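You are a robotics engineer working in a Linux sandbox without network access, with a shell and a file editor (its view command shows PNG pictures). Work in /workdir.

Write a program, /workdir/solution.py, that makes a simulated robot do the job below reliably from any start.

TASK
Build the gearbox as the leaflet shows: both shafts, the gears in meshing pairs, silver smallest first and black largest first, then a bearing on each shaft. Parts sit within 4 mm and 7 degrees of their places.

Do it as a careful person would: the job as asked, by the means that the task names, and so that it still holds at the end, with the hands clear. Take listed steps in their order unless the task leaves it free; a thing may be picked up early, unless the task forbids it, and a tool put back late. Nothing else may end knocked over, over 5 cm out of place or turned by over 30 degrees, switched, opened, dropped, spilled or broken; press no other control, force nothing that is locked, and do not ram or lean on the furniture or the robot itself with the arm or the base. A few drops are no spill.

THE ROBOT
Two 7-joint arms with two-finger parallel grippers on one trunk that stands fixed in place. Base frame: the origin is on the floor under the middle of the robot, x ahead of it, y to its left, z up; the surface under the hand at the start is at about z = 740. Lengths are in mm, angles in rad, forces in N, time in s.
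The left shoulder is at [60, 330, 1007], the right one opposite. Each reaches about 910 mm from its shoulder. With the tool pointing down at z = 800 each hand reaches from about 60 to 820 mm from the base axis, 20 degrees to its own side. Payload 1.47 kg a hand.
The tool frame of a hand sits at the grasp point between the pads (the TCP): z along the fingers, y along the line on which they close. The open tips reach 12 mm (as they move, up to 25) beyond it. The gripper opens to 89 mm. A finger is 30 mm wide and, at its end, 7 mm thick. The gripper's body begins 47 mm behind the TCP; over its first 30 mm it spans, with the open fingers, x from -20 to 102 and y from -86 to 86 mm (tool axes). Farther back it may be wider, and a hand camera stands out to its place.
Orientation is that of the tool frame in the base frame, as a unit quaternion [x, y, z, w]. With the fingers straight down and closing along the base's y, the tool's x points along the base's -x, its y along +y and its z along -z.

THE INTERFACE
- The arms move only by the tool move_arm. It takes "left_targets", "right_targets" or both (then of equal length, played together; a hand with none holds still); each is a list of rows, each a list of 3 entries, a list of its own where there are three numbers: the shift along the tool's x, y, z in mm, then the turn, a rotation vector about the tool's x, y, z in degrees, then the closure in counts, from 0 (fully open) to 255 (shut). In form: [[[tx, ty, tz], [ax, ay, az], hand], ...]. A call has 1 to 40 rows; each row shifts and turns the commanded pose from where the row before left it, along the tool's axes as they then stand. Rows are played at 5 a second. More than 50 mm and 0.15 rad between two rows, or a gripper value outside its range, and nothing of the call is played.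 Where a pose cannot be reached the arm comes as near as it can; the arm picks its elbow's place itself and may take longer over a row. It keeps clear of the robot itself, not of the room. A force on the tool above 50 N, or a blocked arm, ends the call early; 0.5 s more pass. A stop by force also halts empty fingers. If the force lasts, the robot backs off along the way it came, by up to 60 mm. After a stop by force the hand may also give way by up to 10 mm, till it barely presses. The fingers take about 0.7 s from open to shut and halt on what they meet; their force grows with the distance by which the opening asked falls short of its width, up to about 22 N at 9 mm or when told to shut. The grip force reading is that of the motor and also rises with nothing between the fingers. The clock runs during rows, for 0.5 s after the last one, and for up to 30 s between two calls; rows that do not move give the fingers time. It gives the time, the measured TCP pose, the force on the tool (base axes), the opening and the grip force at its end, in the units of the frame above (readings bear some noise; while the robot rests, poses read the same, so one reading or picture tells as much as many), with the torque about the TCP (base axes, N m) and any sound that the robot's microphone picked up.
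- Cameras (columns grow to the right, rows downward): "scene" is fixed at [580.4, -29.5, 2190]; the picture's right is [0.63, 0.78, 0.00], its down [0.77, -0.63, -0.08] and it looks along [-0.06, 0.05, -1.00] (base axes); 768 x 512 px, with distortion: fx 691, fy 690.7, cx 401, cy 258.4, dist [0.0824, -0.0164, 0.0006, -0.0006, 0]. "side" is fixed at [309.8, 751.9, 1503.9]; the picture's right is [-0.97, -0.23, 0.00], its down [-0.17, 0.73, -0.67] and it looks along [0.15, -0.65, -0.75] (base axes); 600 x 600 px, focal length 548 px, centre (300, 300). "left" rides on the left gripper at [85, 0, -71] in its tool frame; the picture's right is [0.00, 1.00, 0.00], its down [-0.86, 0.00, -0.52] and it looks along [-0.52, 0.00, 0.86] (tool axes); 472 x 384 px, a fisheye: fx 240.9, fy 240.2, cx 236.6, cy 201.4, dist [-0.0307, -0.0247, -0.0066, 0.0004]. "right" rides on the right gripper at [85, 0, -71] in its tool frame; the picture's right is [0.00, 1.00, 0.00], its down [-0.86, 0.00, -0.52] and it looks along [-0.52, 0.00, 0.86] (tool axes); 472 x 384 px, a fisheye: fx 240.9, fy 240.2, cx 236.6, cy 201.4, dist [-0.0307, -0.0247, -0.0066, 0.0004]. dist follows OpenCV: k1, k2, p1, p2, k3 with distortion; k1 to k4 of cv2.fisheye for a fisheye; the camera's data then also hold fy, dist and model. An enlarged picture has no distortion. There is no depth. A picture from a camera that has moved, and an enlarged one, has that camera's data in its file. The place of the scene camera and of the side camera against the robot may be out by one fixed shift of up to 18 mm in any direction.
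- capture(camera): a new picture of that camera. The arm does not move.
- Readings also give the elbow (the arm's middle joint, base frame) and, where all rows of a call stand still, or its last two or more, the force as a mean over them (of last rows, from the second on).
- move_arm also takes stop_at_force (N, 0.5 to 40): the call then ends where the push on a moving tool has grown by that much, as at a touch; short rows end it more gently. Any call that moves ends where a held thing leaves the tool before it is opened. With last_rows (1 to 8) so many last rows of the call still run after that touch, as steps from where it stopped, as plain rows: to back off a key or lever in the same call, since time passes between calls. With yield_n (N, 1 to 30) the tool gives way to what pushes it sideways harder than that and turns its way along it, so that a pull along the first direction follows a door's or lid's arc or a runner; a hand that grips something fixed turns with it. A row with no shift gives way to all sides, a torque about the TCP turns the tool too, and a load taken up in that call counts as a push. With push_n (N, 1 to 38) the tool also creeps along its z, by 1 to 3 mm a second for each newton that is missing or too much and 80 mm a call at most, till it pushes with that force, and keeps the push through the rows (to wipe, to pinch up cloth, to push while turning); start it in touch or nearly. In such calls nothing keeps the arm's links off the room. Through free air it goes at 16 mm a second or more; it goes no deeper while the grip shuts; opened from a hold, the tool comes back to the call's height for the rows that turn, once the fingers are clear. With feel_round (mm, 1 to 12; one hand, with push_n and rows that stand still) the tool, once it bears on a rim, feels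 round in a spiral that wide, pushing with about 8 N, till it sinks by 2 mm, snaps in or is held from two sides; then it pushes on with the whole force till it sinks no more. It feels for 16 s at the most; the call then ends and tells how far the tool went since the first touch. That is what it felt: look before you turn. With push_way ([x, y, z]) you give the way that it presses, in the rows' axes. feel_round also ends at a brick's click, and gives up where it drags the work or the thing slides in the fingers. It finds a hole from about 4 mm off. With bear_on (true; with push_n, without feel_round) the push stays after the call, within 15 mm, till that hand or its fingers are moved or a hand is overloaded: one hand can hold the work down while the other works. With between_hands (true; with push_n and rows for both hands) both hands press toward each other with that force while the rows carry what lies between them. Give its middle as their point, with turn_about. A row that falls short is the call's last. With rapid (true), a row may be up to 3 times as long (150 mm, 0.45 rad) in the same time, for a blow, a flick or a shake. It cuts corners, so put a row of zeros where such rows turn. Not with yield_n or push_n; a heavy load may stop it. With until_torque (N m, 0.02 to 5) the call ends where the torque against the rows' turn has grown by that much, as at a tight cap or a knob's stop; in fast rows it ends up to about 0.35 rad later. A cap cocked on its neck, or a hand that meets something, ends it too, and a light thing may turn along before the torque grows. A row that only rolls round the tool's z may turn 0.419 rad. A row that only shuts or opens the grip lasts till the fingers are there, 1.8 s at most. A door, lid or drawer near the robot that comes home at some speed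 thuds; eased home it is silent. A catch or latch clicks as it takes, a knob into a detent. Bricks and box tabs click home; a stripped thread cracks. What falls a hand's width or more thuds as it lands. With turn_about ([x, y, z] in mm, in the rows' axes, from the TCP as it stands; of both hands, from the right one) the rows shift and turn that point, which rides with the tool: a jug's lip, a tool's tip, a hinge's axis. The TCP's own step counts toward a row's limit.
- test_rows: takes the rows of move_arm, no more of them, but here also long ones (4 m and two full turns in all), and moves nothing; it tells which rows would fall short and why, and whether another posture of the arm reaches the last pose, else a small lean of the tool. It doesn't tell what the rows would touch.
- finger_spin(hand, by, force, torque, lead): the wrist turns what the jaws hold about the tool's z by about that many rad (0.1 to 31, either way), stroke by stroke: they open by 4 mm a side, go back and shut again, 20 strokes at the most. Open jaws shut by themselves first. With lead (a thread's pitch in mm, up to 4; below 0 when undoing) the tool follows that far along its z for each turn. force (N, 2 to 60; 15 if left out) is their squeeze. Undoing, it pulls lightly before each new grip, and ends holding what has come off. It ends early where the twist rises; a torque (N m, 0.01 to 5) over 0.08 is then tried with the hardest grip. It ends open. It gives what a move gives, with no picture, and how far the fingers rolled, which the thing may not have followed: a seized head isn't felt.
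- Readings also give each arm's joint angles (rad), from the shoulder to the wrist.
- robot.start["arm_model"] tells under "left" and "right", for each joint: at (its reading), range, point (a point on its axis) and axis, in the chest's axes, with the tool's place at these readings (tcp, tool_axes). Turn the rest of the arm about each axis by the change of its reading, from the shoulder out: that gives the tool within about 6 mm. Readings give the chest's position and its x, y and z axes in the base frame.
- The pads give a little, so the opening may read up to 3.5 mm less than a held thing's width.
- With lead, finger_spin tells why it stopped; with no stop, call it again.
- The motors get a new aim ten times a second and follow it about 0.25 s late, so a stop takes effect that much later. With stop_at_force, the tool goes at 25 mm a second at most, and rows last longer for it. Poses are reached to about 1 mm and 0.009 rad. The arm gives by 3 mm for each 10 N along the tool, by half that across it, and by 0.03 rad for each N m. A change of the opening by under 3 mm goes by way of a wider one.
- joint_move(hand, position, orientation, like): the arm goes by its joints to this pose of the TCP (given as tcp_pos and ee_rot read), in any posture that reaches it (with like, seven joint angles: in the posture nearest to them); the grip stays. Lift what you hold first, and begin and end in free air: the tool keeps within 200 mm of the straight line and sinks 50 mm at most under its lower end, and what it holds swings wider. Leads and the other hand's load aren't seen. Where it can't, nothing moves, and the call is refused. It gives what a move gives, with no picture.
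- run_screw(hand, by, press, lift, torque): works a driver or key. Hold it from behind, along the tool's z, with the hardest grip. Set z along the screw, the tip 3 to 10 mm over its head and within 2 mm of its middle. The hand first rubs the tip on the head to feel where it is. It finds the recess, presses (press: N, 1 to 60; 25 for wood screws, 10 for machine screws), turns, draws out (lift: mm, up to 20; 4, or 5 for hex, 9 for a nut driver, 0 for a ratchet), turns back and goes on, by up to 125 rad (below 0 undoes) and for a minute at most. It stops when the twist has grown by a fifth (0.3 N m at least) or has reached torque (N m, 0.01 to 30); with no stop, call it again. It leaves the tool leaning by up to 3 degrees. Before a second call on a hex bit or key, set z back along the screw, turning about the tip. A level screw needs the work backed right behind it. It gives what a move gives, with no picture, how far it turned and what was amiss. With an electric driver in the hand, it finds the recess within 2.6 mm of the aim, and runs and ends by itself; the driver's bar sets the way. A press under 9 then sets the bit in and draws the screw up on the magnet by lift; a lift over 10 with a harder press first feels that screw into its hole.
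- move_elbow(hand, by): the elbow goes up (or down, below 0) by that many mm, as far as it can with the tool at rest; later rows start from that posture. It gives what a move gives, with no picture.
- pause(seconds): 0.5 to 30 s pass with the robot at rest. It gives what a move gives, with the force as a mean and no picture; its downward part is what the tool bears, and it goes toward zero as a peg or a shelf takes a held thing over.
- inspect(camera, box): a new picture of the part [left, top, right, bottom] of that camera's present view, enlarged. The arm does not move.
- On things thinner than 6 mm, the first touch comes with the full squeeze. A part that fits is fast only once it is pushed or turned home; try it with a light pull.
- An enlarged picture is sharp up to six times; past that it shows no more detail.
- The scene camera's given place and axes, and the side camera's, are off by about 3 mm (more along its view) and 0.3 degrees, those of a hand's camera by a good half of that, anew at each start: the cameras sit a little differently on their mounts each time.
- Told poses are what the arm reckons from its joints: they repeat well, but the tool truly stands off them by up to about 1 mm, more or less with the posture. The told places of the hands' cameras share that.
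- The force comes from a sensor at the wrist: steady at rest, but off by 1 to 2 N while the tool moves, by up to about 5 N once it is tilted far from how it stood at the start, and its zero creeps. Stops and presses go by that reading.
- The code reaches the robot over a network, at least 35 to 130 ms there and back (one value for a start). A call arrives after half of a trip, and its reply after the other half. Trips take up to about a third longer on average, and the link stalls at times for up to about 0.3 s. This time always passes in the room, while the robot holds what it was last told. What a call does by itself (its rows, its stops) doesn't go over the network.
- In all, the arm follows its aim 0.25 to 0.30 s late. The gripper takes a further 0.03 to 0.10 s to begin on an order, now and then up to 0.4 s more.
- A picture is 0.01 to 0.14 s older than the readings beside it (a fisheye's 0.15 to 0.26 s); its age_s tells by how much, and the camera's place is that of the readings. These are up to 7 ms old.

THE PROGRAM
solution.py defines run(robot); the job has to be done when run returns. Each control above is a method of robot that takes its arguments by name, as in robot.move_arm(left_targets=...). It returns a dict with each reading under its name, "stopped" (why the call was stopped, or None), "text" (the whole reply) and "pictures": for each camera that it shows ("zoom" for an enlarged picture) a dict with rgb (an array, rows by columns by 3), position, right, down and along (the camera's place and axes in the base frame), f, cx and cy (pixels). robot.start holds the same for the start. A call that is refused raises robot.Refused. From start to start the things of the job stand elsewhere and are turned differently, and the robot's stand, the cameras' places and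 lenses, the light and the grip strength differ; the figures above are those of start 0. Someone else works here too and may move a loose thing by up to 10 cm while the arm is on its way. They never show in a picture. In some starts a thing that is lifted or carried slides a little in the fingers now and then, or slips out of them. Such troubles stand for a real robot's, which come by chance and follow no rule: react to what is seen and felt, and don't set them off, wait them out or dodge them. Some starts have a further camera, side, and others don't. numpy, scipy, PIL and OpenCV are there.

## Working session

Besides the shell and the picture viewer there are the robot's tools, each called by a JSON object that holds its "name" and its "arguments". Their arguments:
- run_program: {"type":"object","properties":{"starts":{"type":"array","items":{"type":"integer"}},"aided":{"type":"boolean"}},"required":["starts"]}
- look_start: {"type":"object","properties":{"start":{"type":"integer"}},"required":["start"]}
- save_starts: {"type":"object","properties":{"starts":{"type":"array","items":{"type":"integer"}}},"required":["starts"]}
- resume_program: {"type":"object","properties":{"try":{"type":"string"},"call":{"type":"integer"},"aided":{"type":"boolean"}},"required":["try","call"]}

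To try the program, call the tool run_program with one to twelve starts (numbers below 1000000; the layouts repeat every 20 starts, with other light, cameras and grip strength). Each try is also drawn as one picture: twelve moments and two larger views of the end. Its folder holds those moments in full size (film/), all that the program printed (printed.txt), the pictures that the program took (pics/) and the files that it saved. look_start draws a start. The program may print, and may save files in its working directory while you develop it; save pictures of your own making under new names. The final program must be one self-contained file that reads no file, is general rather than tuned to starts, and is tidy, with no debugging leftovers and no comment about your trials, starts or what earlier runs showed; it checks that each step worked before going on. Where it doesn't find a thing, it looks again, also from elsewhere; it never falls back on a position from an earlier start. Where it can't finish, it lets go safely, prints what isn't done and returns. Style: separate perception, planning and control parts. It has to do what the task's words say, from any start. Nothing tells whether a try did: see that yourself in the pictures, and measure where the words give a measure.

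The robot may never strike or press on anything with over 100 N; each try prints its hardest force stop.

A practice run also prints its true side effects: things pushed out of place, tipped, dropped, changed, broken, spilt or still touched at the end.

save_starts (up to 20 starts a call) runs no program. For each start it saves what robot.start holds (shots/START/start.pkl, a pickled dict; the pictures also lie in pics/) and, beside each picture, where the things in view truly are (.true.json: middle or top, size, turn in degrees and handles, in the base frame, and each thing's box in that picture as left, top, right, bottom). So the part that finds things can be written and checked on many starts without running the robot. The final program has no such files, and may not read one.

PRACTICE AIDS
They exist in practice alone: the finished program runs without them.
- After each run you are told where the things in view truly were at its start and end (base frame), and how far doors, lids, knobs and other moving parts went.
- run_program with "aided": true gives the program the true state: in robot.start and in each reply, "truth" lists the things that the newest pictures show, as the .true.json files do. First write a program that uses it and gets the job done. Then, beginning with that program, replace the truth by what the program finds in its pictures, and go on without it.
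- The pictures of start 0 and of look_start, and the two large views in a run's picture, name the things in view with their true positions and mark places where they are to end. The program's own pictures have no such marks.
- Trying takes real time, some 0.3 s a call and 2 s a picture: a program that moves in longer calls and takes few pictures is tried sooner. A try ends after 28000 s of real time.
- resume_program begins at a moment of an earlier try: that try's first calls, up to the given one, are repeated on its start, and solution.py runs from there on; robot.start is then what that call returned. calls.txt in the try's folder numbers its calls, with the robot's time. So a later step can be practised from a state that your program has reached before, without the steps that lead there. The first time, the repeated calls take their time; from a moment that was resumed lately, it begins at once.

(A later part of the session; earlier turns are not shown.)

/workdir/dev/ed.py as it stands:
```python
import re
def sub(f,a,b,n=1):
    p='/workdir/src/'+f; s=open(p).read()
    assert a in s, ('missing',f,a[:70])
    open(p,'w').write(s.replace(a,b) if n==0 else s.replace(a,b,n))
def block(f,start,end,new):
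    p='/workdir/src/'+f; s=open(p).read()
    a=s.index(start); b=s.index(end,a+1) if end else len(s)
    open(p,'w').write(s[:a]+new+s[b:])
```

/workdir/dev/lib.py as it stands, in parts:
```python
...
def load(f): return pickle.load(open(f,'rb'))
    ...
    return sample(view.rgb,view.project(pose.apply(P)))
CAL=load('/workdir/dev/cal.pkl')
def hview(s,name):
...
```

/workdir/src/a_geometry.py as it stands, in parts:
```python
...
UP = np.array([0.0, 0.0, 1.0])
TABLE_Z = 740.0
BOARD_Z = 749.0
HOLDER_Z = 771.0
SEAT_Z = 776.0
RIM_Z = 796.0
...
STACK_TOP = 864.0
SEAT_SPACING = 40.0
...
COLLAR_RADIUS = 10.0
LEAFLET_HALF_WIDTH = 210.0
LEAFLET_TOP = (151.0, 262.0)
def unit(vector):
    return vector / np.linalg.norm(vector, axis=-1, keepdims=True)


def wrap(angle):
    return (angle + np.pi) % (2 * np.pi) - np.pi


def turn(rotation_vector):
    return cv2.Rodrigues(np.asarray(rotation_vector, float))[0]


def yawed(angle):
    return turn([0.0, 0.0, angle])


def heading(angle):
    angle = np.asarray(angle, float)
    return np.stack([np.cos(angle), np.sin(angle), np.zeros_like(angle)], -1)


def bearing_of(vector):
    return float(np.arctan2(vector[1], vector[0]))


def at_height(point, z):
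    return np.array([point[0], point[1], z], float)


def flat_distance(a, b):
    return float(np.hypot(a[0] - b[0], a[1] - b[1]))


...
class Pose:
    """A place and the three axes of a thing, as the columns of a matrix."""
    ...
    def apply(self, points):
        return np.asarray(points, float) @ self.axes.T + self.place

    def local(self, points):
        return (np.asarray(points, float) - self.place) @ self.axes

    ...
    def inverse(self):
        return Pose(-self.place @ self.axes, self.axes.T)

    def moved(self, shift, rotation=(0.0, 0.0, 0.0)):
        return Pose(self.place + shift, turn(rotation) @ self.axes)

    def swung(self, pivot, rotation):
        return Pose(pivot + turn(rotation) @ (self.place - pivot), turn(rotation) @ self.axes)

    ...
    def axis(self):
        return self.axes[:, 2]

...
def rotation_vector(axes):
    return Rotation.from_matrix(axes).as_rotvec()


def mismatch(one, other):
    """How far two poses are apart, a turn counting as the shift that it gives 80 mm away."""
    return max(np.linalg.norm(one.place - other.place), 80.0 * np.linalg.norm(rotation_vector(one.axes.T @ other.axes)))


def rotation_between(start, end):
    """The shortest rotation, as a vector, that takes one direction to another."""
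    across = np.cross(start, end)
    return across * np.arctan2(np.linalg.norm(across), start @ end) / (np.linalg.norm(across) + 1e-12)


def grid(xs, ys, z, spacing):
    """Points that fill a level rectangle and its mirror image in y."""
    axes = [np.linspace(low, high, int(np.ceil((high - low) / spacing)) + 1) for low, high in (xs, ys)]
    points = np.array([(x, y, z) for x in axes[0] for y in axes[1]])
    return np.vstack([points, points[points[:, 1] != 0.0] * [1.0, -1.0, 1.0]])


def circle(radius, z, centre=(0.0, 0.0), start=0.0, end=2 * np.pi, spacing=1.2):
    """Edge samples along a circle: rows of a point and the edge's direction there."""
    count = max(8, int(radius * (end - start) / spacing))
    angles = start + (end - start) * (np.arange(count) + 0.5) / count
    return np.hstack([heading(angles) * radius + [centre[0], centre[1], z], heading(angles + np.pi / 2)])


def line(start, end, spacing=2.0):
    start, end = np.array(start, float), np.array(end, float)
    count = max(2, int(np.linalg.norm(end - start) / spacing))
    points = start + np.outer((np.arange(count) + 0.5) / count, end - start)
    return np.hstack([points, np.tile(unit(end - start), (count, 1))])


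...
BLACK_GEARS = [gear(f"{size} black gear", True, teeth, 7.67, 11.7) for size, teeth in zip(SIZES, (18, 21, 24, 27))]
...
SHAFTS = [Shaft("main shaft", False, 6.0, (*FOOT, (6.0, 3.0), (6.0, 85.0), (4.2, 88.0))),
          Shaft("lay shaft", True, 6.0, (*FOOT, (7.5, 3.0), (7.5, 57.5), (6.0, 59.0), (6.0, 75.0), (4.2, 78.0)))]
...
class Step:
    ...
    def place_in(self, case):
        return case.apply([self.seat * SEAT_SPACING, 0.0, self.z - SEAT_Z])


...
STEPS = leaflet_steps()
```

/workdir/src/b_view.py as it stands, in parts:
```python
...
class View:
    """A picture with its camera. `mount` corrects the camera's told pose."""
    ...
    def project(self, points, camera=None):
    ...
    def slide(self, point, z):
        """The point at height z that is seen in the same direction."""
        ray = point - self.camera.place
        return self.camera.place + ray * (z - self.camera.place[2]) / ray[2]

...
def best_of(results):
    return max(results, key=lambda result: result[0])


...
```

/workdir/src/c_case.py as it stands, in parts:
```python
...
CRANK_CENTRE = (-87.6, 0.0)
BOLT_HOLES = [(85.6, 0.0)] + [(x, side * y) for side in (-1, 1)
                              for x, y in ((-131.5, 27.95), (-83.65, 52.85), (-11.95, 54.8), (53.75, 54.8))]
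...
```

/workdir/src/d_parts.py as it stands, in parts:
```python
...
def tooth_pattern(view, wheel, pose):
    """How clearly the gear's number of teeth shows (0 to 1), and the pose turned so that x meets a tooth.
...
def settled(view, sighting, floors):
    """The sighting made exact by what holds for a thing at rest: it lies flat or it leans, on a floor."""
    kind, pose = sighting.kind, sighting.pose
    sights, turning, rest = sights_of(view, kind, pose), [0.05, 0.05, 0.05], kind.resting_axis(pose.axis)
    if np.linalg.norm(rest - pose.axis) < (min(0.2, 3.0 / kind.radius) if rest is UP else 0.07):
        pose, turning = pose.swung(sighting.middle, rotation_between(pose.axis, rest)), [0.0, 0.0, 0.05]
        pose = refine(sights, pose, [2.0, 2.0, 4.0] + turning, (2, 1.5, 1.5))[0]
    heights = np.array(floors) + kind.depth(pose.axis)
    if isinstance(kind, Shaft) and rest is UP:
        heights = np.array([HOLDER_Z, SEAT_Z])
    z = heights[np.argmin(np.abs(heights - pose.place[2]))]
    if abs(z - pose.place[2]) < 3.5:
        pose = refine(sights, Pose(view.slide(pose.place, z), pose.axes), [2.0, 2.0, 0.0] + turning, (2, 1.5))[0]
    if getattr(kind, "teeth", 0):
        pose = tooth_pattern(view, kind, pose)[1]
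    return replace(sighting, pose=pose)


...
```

```bash
cd /workdir; python3 - <<'E'
import sys; sys.path.insert(0,'/workdir/dev')
from ed import *
sub('d_parts.py','''    if getattr(kind, "teeth", 0):
        pose = tooth_pattern(view, kind, pose)[1]
''','')
E
cat > src/e_plan.py <<'E'


# =============================================================================
# Planning
# =============================================================================

DOWN = np.diag([-1.0, 1.0, -1.0])
PALM = 47.0
FULL_OPENING = 89.0
TIP_GAP = 2.0
GRASP_ROOM = 16.0
RELEASE_ROOM = 8.0
APPROACH = 65.0
SHAFT_GRIP_DEPTH = 32.0
CARRY_Z = STACK_TOP + 16.0


def tip_reach(opening):
    """How far the finger tips reach beyond the TCP; they move on arcs."""
    return np.sqrt(55.0 ** 2 - (opening / 2 - 8.94) ** 2) - 29.64


def hand_points(width, room):
    """Points on the fingers, the palm, the camera and the wrist, with the fingers that much wider than a part."""
    inner, outer, tip = width / 2, (width + room) / 2, tip_reach(width)
    return np.vstack([grid((-15, 15), (inner, outer + 8.0), tip, 5.0),
                      grid((-15, 15), (inner, outer + 10.0), tip - 16.0, 10.0),
                      grid((-20, 20), (inner + 8.0, outer + 22.0), tip - 32.0, 8.0),
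                      grid((-20, 20), (inner + 8.0, outer + 42.0), tip - 50.0, 10.0),
                      grid((-20, 20), (0, 86), -PALM, 8.0),
                      grid((26, 102), (0, 45), -PALM, 9.0),
                      grid((-38, 102), (0, 50), -PALM - 35.0, 25.0),
                      *(circle(48.0, z, spacing=25.0)[:, :3] for z in (-120.0, -170.0, -220.0, -270.0))])


def post(place, radius, top):
    return wall(place, place, radius, top)


def wall(start, end, radius, top):
    """An obstacle: all that lies below top and within radius of a level line."""
    return [start[0], start[1], end[0], end[1], radius, top]


def gaps(points, obstacles):
    """For each point and obstacle, the level distance between them and the point's height above it."""
    obstacles = np.asarray(obstacles, float)
    along, offsets = obstacles[:, 2:4] - obstacles[:, :2], points[:, None, :2] - obstacles[:, :2]
    share = np.clip((offsets * along).sum(-1) / ((along ** 2).sum(-1) + 1e-9), 0.0, 1.0)
    level = np.linalg.norm(offsets - share[..., None] * along, axis=-1) - obstacles[:, 4]
    return level, points[:, 2:] - obstacles[:, 5]


def room_around(points, obstacles):
    return float(np.maximum(*gaps(points, obstacles)).min())


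def clear_of(points, obstacles, way=UP):
    """How far the points must go back along the way to clear the obstacles, and their room aside then."""
    points = points[points[:, 2] < max(obstacle[5] for obstacle in obstacles) + TIP_GAP]
    level, above = gaps(points, obstacles)
    lift = float(np.max(TIP_GAP - above[level < 2.0], initial=0.0)) / way[2]
    if lift * np.hypot(way[0], way[1]) > 0.5:
        level = gaps(points + lift * way, obstacles)[0]
    return lift, max(0.1, float(np.min(level[above + lift * way[2] < TIP_GAP - 0.1], initial=50.0)))


def near(place, obstacles, distance):
    """The obstacles within a distance of a place, and the table."""
    level = gaps(place[None], obstacles)[0][0]
    return [obstacle for obstacle, gap in zip(obstacles, level) if gap < distance] + [post(place, 500.0, TABLE_Z - 0.5)]


def case_obstacles(case):
    corners = zip(((42, 14), (-2, 14), (-2, -14), (42, -14)), np.pi / 2 * np.arange(4))
    pocket = [[x, y, 0.0] + 38.0 * heading(start + step) for (x, y), start in corners
              for step in np.linspace(0.0, np.pi / 2, 4)]
    chamber = [[*CRANK_CENTRE, 0.0] + 49.0 * heading(angle) for angle in np.linspace(0.0, 2 * np.pi, 12, endpoint=False)]
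    plate = [(-147.0, -67.0, 0.0), (103.0, -67.0, 0.0), (103.0, 67.0, 0.0), (-147.0, 67.0, 0.0)]
    obstacles = [post(case.apply([x, y, 0.0]), 7.0, RIM_Z) for x, y in BOLT_HOLES]
    for outline, top in ((pocket, RIM_Z), (chamber, RIM_Z), (plate, BOARD_Z)):
        outline = case.apply(outline)
        obstacles += [wall(start, end, 3.0, top) for start, end in zip(outline, np.roll(outline, 1, axis=0))]
    return obstacles + [wall(*case.apply([(*CRANK_CENTRE, 0.0), (30.0, 0.0, 0.0)]), 47.0, SEAT_Z - 0.5)]


def leaflet_obstacles(leaflet):
    depth, height = LEAFLET_TOP
    return [wall(*leaflet.apply([(x, side * LEAFLET_HALF_WIDTH, 0.0) for side in (-1, 1)]), 10.0,
                 TABLE_Z + height * min(1.0, (x + 12.0) / depth) + 5.0) for x in np.arange(0.0, 200.0, 15.0)]


def part_obstacles(kind, pose):
    if isinstance(kind, Shaft):
        spine = np.linspace(*pose.apply(kind.ends[::-1]), 1 + int(10.0 * np.sin(pose.tilt)))
        return [post(point, 8.5, point[2] + COLLAR_RADIUS * np.sin(pose.tilt)) for point in spine]
    return [post(pose.place, kind.radius, pose.place[2] + kind.radius * np.sin(pose.tilt) + 5.0)]


@dataclass
class Bench:
    """What is known about the things on the bench."""
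    case: Pose = None
    leaflet: Pose = None
    holders: list = field(default_factory=list)
    loose: list = field(default_factory=list)
    built: dict = field(default_factory=dict)

    def obstacles(self, but=None):
        obstacles = case_obstacles(self.case) if self.case else [post([0.0, 0.0], 0.0, TABLE_Z)]
        obstacles += leaflet_obstacles(self.leaflet) if self.leaflet else []
        obstacles += [post(holder, 24.0, HOLDER_Z) for holder in self.holders]
        parts = [(part.kind, part.pose) for part in self.loose if part.kind and part is not but]
        parts += [(step.kind, Pose(step.place_in(self.case))) for step in self.built]
        return obstacles + [obstacle for part in parts for obstacle in part_obstacles(*part)]

    def bare_seats(self):
        return [step.seat for step in STEPS[:2] if step not in self.built]

    def wanted(self):
        return list(dict.fromkeys(step.kind for step in STEPS if step not in self.built))

    def in_case(self, point, margin=0.0):
        x, y, _ = self.case.local(point)
        return -140.0 - margin < x < 83.0 + margin and abs(y) < 55.0 + margin

    def floors(self, point):
        """The heights at which something may rest at this place, the lowest first."""
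        if not self.in_case(point):
            return [TABLE_Z, BOARD_Z]
        return [SEAT_Z, RIM_Z] + sorted({step.z + rise for step in self.built if step in STEPS[2:] for rise in (5.0, 7.0)})

    def is_fitted(self, part):
        return any(type(step.kind) is type(part.kind) and np.linalg.norm(step.place_in(self.case) - part.pose.place) < 8.0
                   for step in self.built)

    def on_leaflet(self, view, point):
        if self.leaflet is None:
            return False
        x, y, _ = self.leaflet.local(view.slide(point, TABLE_Z))
        return x > 0.0 and abs(y) < LEAFLET_HALF_WIDTH

    def belongs_to_fixtures(self, view, point):
        """Whether what is seen at this point is the leaflet, a bearing of the case or a fitted part."""
        centres = [self.case.apply([x, 0.0, 0.0]) for x in (CRANK_CENTRE[0], 0.0, SEAT_SPACING)]
        centres += [self.case.apply([x, y, RIM_Z - SEAT_Z]) for x, y in BOLT_HOLES]
        centres += [step.place_in(self.case) + step.kind.top * UP for step in self.built]
        return self.on_leaflet(view, point) or any(flat_distance(view.slide(point, at[2]), at) < 10.0 for at in centres)

    def note(self, parts, centre, radius):
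        """Takes what was just seen about a place instead of what was thought to be there."""
        self.loose = parts + [old for old in self.loose if flat_distance(old.middle, centre) > radius
                              and all(flat_distance(old.middle, new.middle) > 16.0 for new in parts)]

    def leads(self, kind):
        """The sightings that may be the part: its own, then those that no other missing part accounts for."""
        def promise(part):
            missing = sum(step.kind is part.kind for step in STEPS if step not in self.built)
            better = sum(other.kind is part.kind and other.score > part.score for other in self.loose)
            return 3.0 + part.score if part.kind is kind else -part.score if better < missing else part.score

        return sorted((part for part in self.loose if part.kind is kind or not part.close_up), key=promise, reverse=True)


def shunning(options, tried, weight):
    """Poses with costs, made dearer where they resemble poses that have been tried."""
    return [(cost + weight * sum(np.exp(-(mismatch(pose, old) / 60.0) ** 2) for old in tried), pose) for cost, pose in options]


def lowest_z(kind, pose):
    return pose.place[2] - kind.depth(pose.axis)


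def floor_under(part, floors):
    return max([floor for floor in floors if floor < lowest_z(part.kind, part.pose) + 3.0], default=floors[0])


def ledge_under(part, floor):
    """The edge on which a leaning wheel rests, a little lower than it is: the fingers may come down to it."""
    uphill = -unit(part.pose.axis * [1.0, 1.0, 0.0])
    underside = part.pose.apply(part.kind.ends[0])
    top = floor + BOARD_Z - TABLE_Z
    run = np.clip((top - underside[2]) / np.tan(part.pose.tilt), -part.kind.radius, part.kind.radius)
    middle, across = underside + (run + 42.0) * uphill, 60.0 * np.cross(UP, uphill)
    return wall(middle - across, middle + across, 40.0, top - 1.0)


def grasp_attitudes(kind, pose):
    """The tool's axes that close the fingers across a part, a gear with a pad on two teeth, and their pitch to it."""
    teeth = getattr(kind, "teeth", 0)
    angles = np.pi / 2 + np.pi / teeth * np.arange(1, 2 * teeth + 1, 1 if teeth % 2 else 2) if teeth else None
    if not teeth:
        angles = np.radians(np.arange(0, 360, 10)) + (bearing_of(UP @ pose.axes) if pose.tilt > 0.05 else 0.0)
    for angle in angles:
        square = pose.axes @ yawed(angle) @ DOWN
        upright = np.arctan2(-square[2, 0], -square[2, 2])
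        for pitch in {0.0, *(round(upright + lean, 2) for lean in (0.0, -0.25, 0.25, -0.5, 0.5, -0.8, 0.8))}:
            axes = square @ turn([0.0, pitch, 0.0])
            if axes[2, 2] < -np.cos(0.82) and abs(axes[2, 1]) < 0.35:
                yield axes, abs(pitch)


def most_pitch(kind):
    """The greatest angle between the tool and a held part's axis at which the part can be fitted."""
    return 1.15 if isinstance(kind, Shaft) else 0.55


def plan_grasps(part, floor, obstacles, roughness):
    """Tool poses at which to grip a part, each with a cost."""
    kind, pose, width = part.kind, part.pose, 2 * part.kind.radius
    tip, points = tip_reach(width), hand_points(width, GRASP_ROOM)
    pads = grid((-17, 17), (kind.radius - 4.0, kind.radius + GRASP_ROOM / 2 + 10.0), tip, 3.0)
    obstacles = near(pose.place, obstacles, 200.0) + [post(pose.place, 500.0, floor - 0.5)]
    shaft, leaning, grasps = isinstance(kind, Shaft), pose.tilt > 0.05, []
    obstacles += [ledge_under(part, floor)] if leaning and not shaft else []
    for axes, pitch in grasp_attitudes(kind, pose):
        if shaft:
            centre, depth, most_lift = pose.apply((kind.top - SHAFT_GRIP_DEPTH) * UP), tip, tip - 3.5
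        else:
            centre, depth = pose.place, kind.top - TIP_GAP + 5.0 * np.sin(pitch)
            most_lift = 4.5 + 2.0 * np.sin(pitch)
        centre = centre - (12.0 * np.sin(pitch) * pose.axis if shaft else 0.0)
        for shift in (0.0, -4.0, 4.0, -8.0, 8.0) if pitch or not shaft else (0.0,):
            tool = Pose(centre + (depth - tip) * axes[:, 2] + shift * axes[:, 0], axes)
            lift, room = clear_of(tool.apply(points), obstacles, -tool.axis)
            tool = tool.moved(-lift * tool.axis)
            if lift > most_lift or room < 1.0 or room_around(tool.apply(points[::3] - APPROACH * UP), obstacles) < 6.0:
                continue
            cost = 13.0 * lift / most_lift + 20.0 / room + 0.05 * shift ** 2 + 0.2 * abs(shift) + 15.0 * abs(axes[2, 1])
            cost += 25.0 * pitch + 15.0 * (pitch > most_pitch(kind))
            cost += 0.0 if shaft and not leaning else (10.0 if leaning and not shaft else 60.0) * roughness(tool.apply(pads))
            grasps.append((cost, tool))
    return grasps


def between_pads(held):
    """A part's pose in the tool once the pads have drawn it into the plane midway between them."""
    square = held.swung(held.place, rotation_between(held.axis, unit(held.axis * [1.0, 0.0, 1.0])))
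    return Pose(held.place * [1.0, 0.0, 1.0], square.axes)


def meshing_turns(step, bench):
    """The turns about its axis that a part may have in its place."""
    if step.kind not in BLACK_GEARS:
        return bench.case.yaw + np.radians(np.arange(0, 360, 10))
    mate = STEPS[STEPS.index(step) - 1]
    teeth, between = step.kind.teeth, bench.case.yaw
    first = between + np.pi + (np.pi - mate.kind.teeth * (bench.built[mate].yaw - between)) / teeth
    return first + 2 * np.pi / teeth * np.arange(teeth)


def plan_fits(step, held, bench):
    """Tool poses at which to let go of a part held at this pose in the tool, each with a cost.

    Where the palm would meet a shaft's top, the part is let go higher up and slides the rest of the way.
    """
    place, points = step.place_in(bench.case), hand_points(2 * step.kind.radius, RELEASE_ROOM)
    obstacles, outward = near(place, bench.obstacles(), 280.0), bench.case.axes[:, 0] * (2 * step.seat - 1)
    most_lift, fits = 7.0 if isinstance(step.kind, Shaft) else min(32.0, STACK_TOP - 18.0 - step.z), []
    for angle in meshing_turns(step, bench):
        tool = Pose(place + 0.3 * UP, yawed(angle)) * held.inverse()
        lift, room = clear_of(tool.apply(points), obstacles)
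        if lift < most_lift and -tool.axis[2] > np.cos(most_pitch(step.kind) + 0.05):
            fits.append((0.7 * lift + 20.0 / room - 3.0 * tool.axes[:, 0] @ outward, tool.moved(lift * UP)))
    return fits


def entry_depth(step, part_pose):
    """How far a part at this pose has gone onto its shaft or into its seat."""
    return SEAT_Z + (SHAFTS[step.seat].top if isinstance(step.kind, Wheel) else 0.0) - lowest_z(step.kind, part_pose)


def plan_set_downs(kind, held, spot, obstacles):
    """Tool poses, each with a cost, that lay a held part on the table at a free spot, as flat as may be."""
    points, obstacles, downs = hand_points(2 * kind.radius, GRASP_ROOM), near(spot, obstacles, 280.0), []
    for yaw in np.radians(np.arange(0, 360, 20)):
        for pitch in np.linspace(-0.8, 0.8, 9):
            tool = Pose(np.zeros(3), yawed(yaw) @ DOWN @ turn([0.0, pitch, 0.0]))
            part = tool * held
            tool = tool.moved(at_height(spot - part.apply(kind.middle), TABLE_Z - lowest_z(kind, part)))
            lift, room = clear_of(tool.apply(points), obstacles)
            askew = np.pi / 2 - part.tilt if isinstance(kind, Shaft) else part.tilt
            downs.append((20.0 / room + lift + 20.0 * askew + 5.0 * abs(pitch), tool.moved(lift * UP)))
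    return downs


def plan_hovers(place, obstacles):
    """Poses from which the hand's camera looks down at what lies under place, each with a cost."""
    points, obstacles, hovers = hand_points(FULL_OPENING, 0.0)[::2], near(place, obstacles, 250.0), []
    for back in (0.0, 50.0):
        for yaw in np.radians(np.arange(0, 360, 15)):
            tool = Pose(place - [back, 0.0, 0.0], yawed(yaw) @ DOWN)
            room = room_around(tool.apply(points), obstacles)
            if room > 10.0:
                hovers.append((20.0 / room + back * (0.1 + 0.2 * np.cos(yaw)) ** 2 + 0.1 * back, tool))
    return hovers


def lean_and_yaw(tool):
    lean = rotation_between(UP, -tool.axis)
    return lean, bearing_of((turn(-lean) @ tool.axes @ DOWN)[:, 0])


def sweep(start, end, roll=None, stride=45.0):
    """Poses at even steps along the straight way, the hand turning about the vertical by roll."""
    (lean, yaw), (end_lean, end_yaw) = lean_and_yaw(start), lean_and_yaw(end)
    roll = wrap(end_yaw - yaw) if roll is None else roll
    swing = abs(roll) + np.linalg.norm(end_lean - lean)
    count = int(np.ceil(max(np.linalg.norm(end.place - start.place) / stride, swing / 0.14) - 1e-6))
    return [Pose(start.place + share * (end.place - start.place),
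                 turn(lean + share * (end_lean - lean)) @ yawed(yaw + share * roll) @ DOWN)
            for share in np.arange(1, count + 1) / max(count, 1)]


def plan_route(start, end, roll, obstacles, load=None, held=None):
    """Up, across and down; higher, or by way of a line nearer to the robot, if something is in the way."""
    hand, routes = hand_points(FULL_OPENING, 0.0)[::4], []
    spine = held.apply(np.linspace(*load.ends, 4)) if load else np.zeros((1, 3))
    height = CARRY_Z + max(25.0, *(-(spine @ pose.axes[2]).min() for pose in (start, end)))

    def room_at(pose):
        room = room_around(pose.apply(hand), obstacles)
        if load is None:
            return room
        level, above = gaps(pose.apply(spine), obstacles)
        return min(room, np.maximum(level - load.width / 2, above - load.most_slide + 6.0).min())

    for back, higher in ((0.0, 0.0), (0.0, 40.0), (60.0, 0.0), (60.0, 40.0), (120.0, 40.0), (200.0, 40.0)):
        rise, fall = (Pose(at_height(pose.place, max(height + higher, pose.place[2])), pose.axes) for pose in (start, end))
        first, last = rise.moved([-back, 0.0, 0.0]), fall.moved([-back, 0.0, 0.0])
        across = sweep(rise, first) + sweep(first, last, roll) + sweep(last, fall)
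        room = min(map(room_at, across[:-1]), default=np.inf)
        routes.append((min(room, 12.0) - 0.01 * (back + higher), sweep(start, rise) + across + sweep(fall, end)))
        if room > 12.0:
            break
    return best_of(routes)[1]
E
cat > src/f_arm.py <<'E'


# =============================================================================
# Control
# =============================================================================

class Setback(Exception):
    """A move did not go as planned; the step can be tried again."""


class OutOfReach(Setback):
    """The arm cannot take a pose; the other arm perhaps can."""


class Failure(Exception):
    """The job cannot go on."""


MOST_ROWS = 40
REST_ROWS = 3
WRIST_LIMIT = 2.88
WRIST_BEHIND_TCP = 247.0
EASY_REACH = (280.0, 620.0)
LOW_ELBOW = 1150.0


class Arm:
    """One arm with its gripper and its camera."""

    def __init__(self, robot, side):
        self.robot, self.side = robot, side
        self.sign = 1.0 if side == "left" else -1.0
        self.shoulder = np.array([60.0, 330.0 * self.sign, 1007.0])
        self.reading, self.closure = robot.start, 0
        self.aim = self.pose
        self.mount = None
        self.load, self.held = None, None
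        self.lens = View(robot.start["pictures"][side])
        self.camera_in_tool = self.pose.inverse() * self.lens.camera

    @property
    def pose(self):
        axes = Rotation.from_quat(self.reading[f"{self.side}_ee_rot"]).as_matrix()
        return Pose(np.array(self.reading[f"{self.side}_tcp_pos"], float), axes)

    @property
    def opening(self):
        return self.reading[f"{self.side}_opening"]

    def rows_through(self, poses):
        steps = [before.inverse() * after for before, after in zip([self.aim] + poses, poses)]
        return {f"{self.side}_targets": [[step.place.tolist(), np.degrees(rotation_vector(step.axes)).tolist(), self.closure]
                                         for step in steps]}

    def anchor(self, point=(0.0, 0.0, 0.0)):
        """Reckons the next rows from where a point of the tool is measured to be, which makes up for the arm's play."""
        pose = self.pose
        askew = np.linalg.norm(rotation_vector(self.aim.axes.T @ pose.axes)) > 0.02
        axes = pose.axes if askew or "now the measured" in (self.reading.get("stopped") or "") else self.aim.axes
        self.aim = Pose(pose.apply(point) - axes @ point, axes)

    def play(self, poses, **options):
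        """Moves through the poses. Returns False if the move was stopped on the way."""
        for first in range(0, len(poses), MOST_ROWS):
            part = poses[first:first + MOST_ROWS]
            self.reading = self.robot.move_arm(**self.rows_through(part), **options)
            self.aim = part[-1]
            if self.reading["stopped"]:
                self.anchor()
            if self.load and self.opening < 2 * self.load.radius - 5.0:
                lost, self.load = self.load, None
                raise Setback(f"the {lost.name} slipped out of the fingers")
            if self.reading["stopped"]:
                return False
        return True

    def move(self, poses):
        """Moves through free air and comes to rest."""
        target = poses[-1] if poses else self.aim
        for _ in range(2):
            if not self.play(poses + [target] * REST_ROWS):
                raise Setback(f"the {self.side} arm was stopped: {self.reading['stopped']}")
            self.anchor()
            if mismatch(self.aim, target) < 3.0:
                return
            poses = sweep(self.aim, target)
        raise OutOfReach(f"the {self.side} arm fell {mismatch(self.aim, target):.0f} mm short")

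    def move_to(self, target):
        self.move(sweep(self.aim, target))

    def feel_to(self, *legs, force):
        """Moves till a touch, along legs given as a target and a stride. Returns the way that is left."""
        poses = []
        for target, stride in legs:
            poses += sweep(poses[-1] if poses else self.aim, target, stride=stride)
        self.play(poses or [self.aim], stop_at_force=force)
        return float(np.linalg.norm(self.aim.place - legs[-1][0].place))

    def raise_elbow(self):
        if self.reading[f"{self.side}_elbow"][2] < LOW_ELBOW:
            self.reading = self.robot.move_elbow(hand=self.side, by=300.0)
            self.anchor()

    def set_opening(self, opening):
        """The opening that the fingers take with the next move."""
        self.closure = int(np.clip((89.6 - opening) / 0.353, 0, 255))

    def grip(self, kind):
        self.set_opening(0.0)
        self.play([self.aim])
        if not -4.0 < self.opening - 2 * kind.radius < 4.0:
            raise Setback(f"the fingers closed to {self.opening:.0f} mm, not on the {kind.name}")
        self.load = kind

    def release(self, room):
        self.load = None
        self.set_opening(self.opening + room)
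        self.play([self.aim])

    def roll_to(self, target):
        """The turn about the vertical that takes the hand to a pose, and about the wrist joint's angle there."""
        def wrist_turn(pose):
            return lean_and_yaw(pose)[1] - bearing_of(pose.place - WRIST_BEHIND_TCP * pose.axis - self.shoulder)

        shortest = wrap(lean_and_yaw(target)[1] - lean_and_yaw(self.aim)[1])
        change = shortest + wrap(wrist_turn(target) - wrist_turn(self.aim) - shortest)
        angle = self.reading[f"{self.side}_joint angles"][6] + self.sign * change
        return shortest + self.sign * (wrap(angle) - angle), wrap(angle)

    def strain(self, pose):
        """A cost for a pose that takes the wrist very near to the shoulder or very far from it."""
        distance = flat_distance(pose.place - WRIST_BEHIND_TCP * pose.axis, self.shoulder)
        return (abs(distance - np.clip(distance, *EASY_REACH)) / 30.0) ** 2

    def route_to(self, target, obstacles):
        return plan_route(self.aim, target, self.roll_to(target)[0], obstacles, self.load, self.held)

    def travel(self, target, obstacles):
        self.move(self.route_to(target, obstacles))

    def can_follow(self, poses):
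        poses = poses[::-1][::len(poses) // MOST_ROWS + 1][::-1]
        return not poses or "every row is in reach" in self.robot.test_rows(**self.rows_through(poses))["text"]

    def choose(self, options, obstacles, approach=0.0, wrist_limit=WRIST_LIMIT):
        """Of tool poses with costs, the cheapest that the arm can reach, going the last stretch along the tool."""
        ranked, refused = [], []
        for cost, pose in options:
            roll, angle = self.roll_to(pose)
            if abs(angle) < wrist_limit:
                ranked.append((cost + self.strain(pose) + 0.6 * abs(roll) + 6.0 * max(0.0, abs(angle) - 2.5), pose))
        for _, pose in sorted(ranked, key=lambda option: option[0]):
            if len(refused) < 12 and all(mismatch(pose, other) > 20.0 for other in refused):
                before = pose.moved(-approach * pose.axis)
                if self.can_follow(self.route_to(before, obstacles) + sweep(before, pose)):
                    return pose
                refused.append(pose)
        raise OutOfReach(f"no fitting pose is in the {self.side} arm's reach")

    def look_wide(self):
        return View(self.robot.capture(camera=self.side)["pictures"][self.side], self.mount)

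    def look_at(self, points, radius):
        """An enlarged picture of what lies within radius of some points."""
        points, camera = np.reshape(points, (-1, 3)), self.pose * self.camera_in_tool
        pixels = self.lens.project(points, camera)
        margins = radius * self.lens.focal[0] / np.linalg.norm(points - camera.place, axis=1, keepdims=True)
        low, high = (pixels - margins).min(0), (pixels + margins).max(0)
        half = min(max(high - low) / 2, self.lens.size[1] / 2 - 1)
        middle = np.clip((low + high) / 2, half, self.lens.size - half)
        box = [int(round(value)) for value in (*(middle - half), *(middle + half))]
        return View(self.robot.inspect(camera=self.side, box=box)["pictures"]["zoom"], self.mount)

    def look_at_part(self, kind, pose, slide=0.0):
        """An enlarged picture of a part, which may be that much lower."""
        ends = pose.apply(kind.ends)
        return self.look_at([*ends, *(ends - slide * UP)], kind.width / 2 + 8.0)
E
```

```text
(no output)
```

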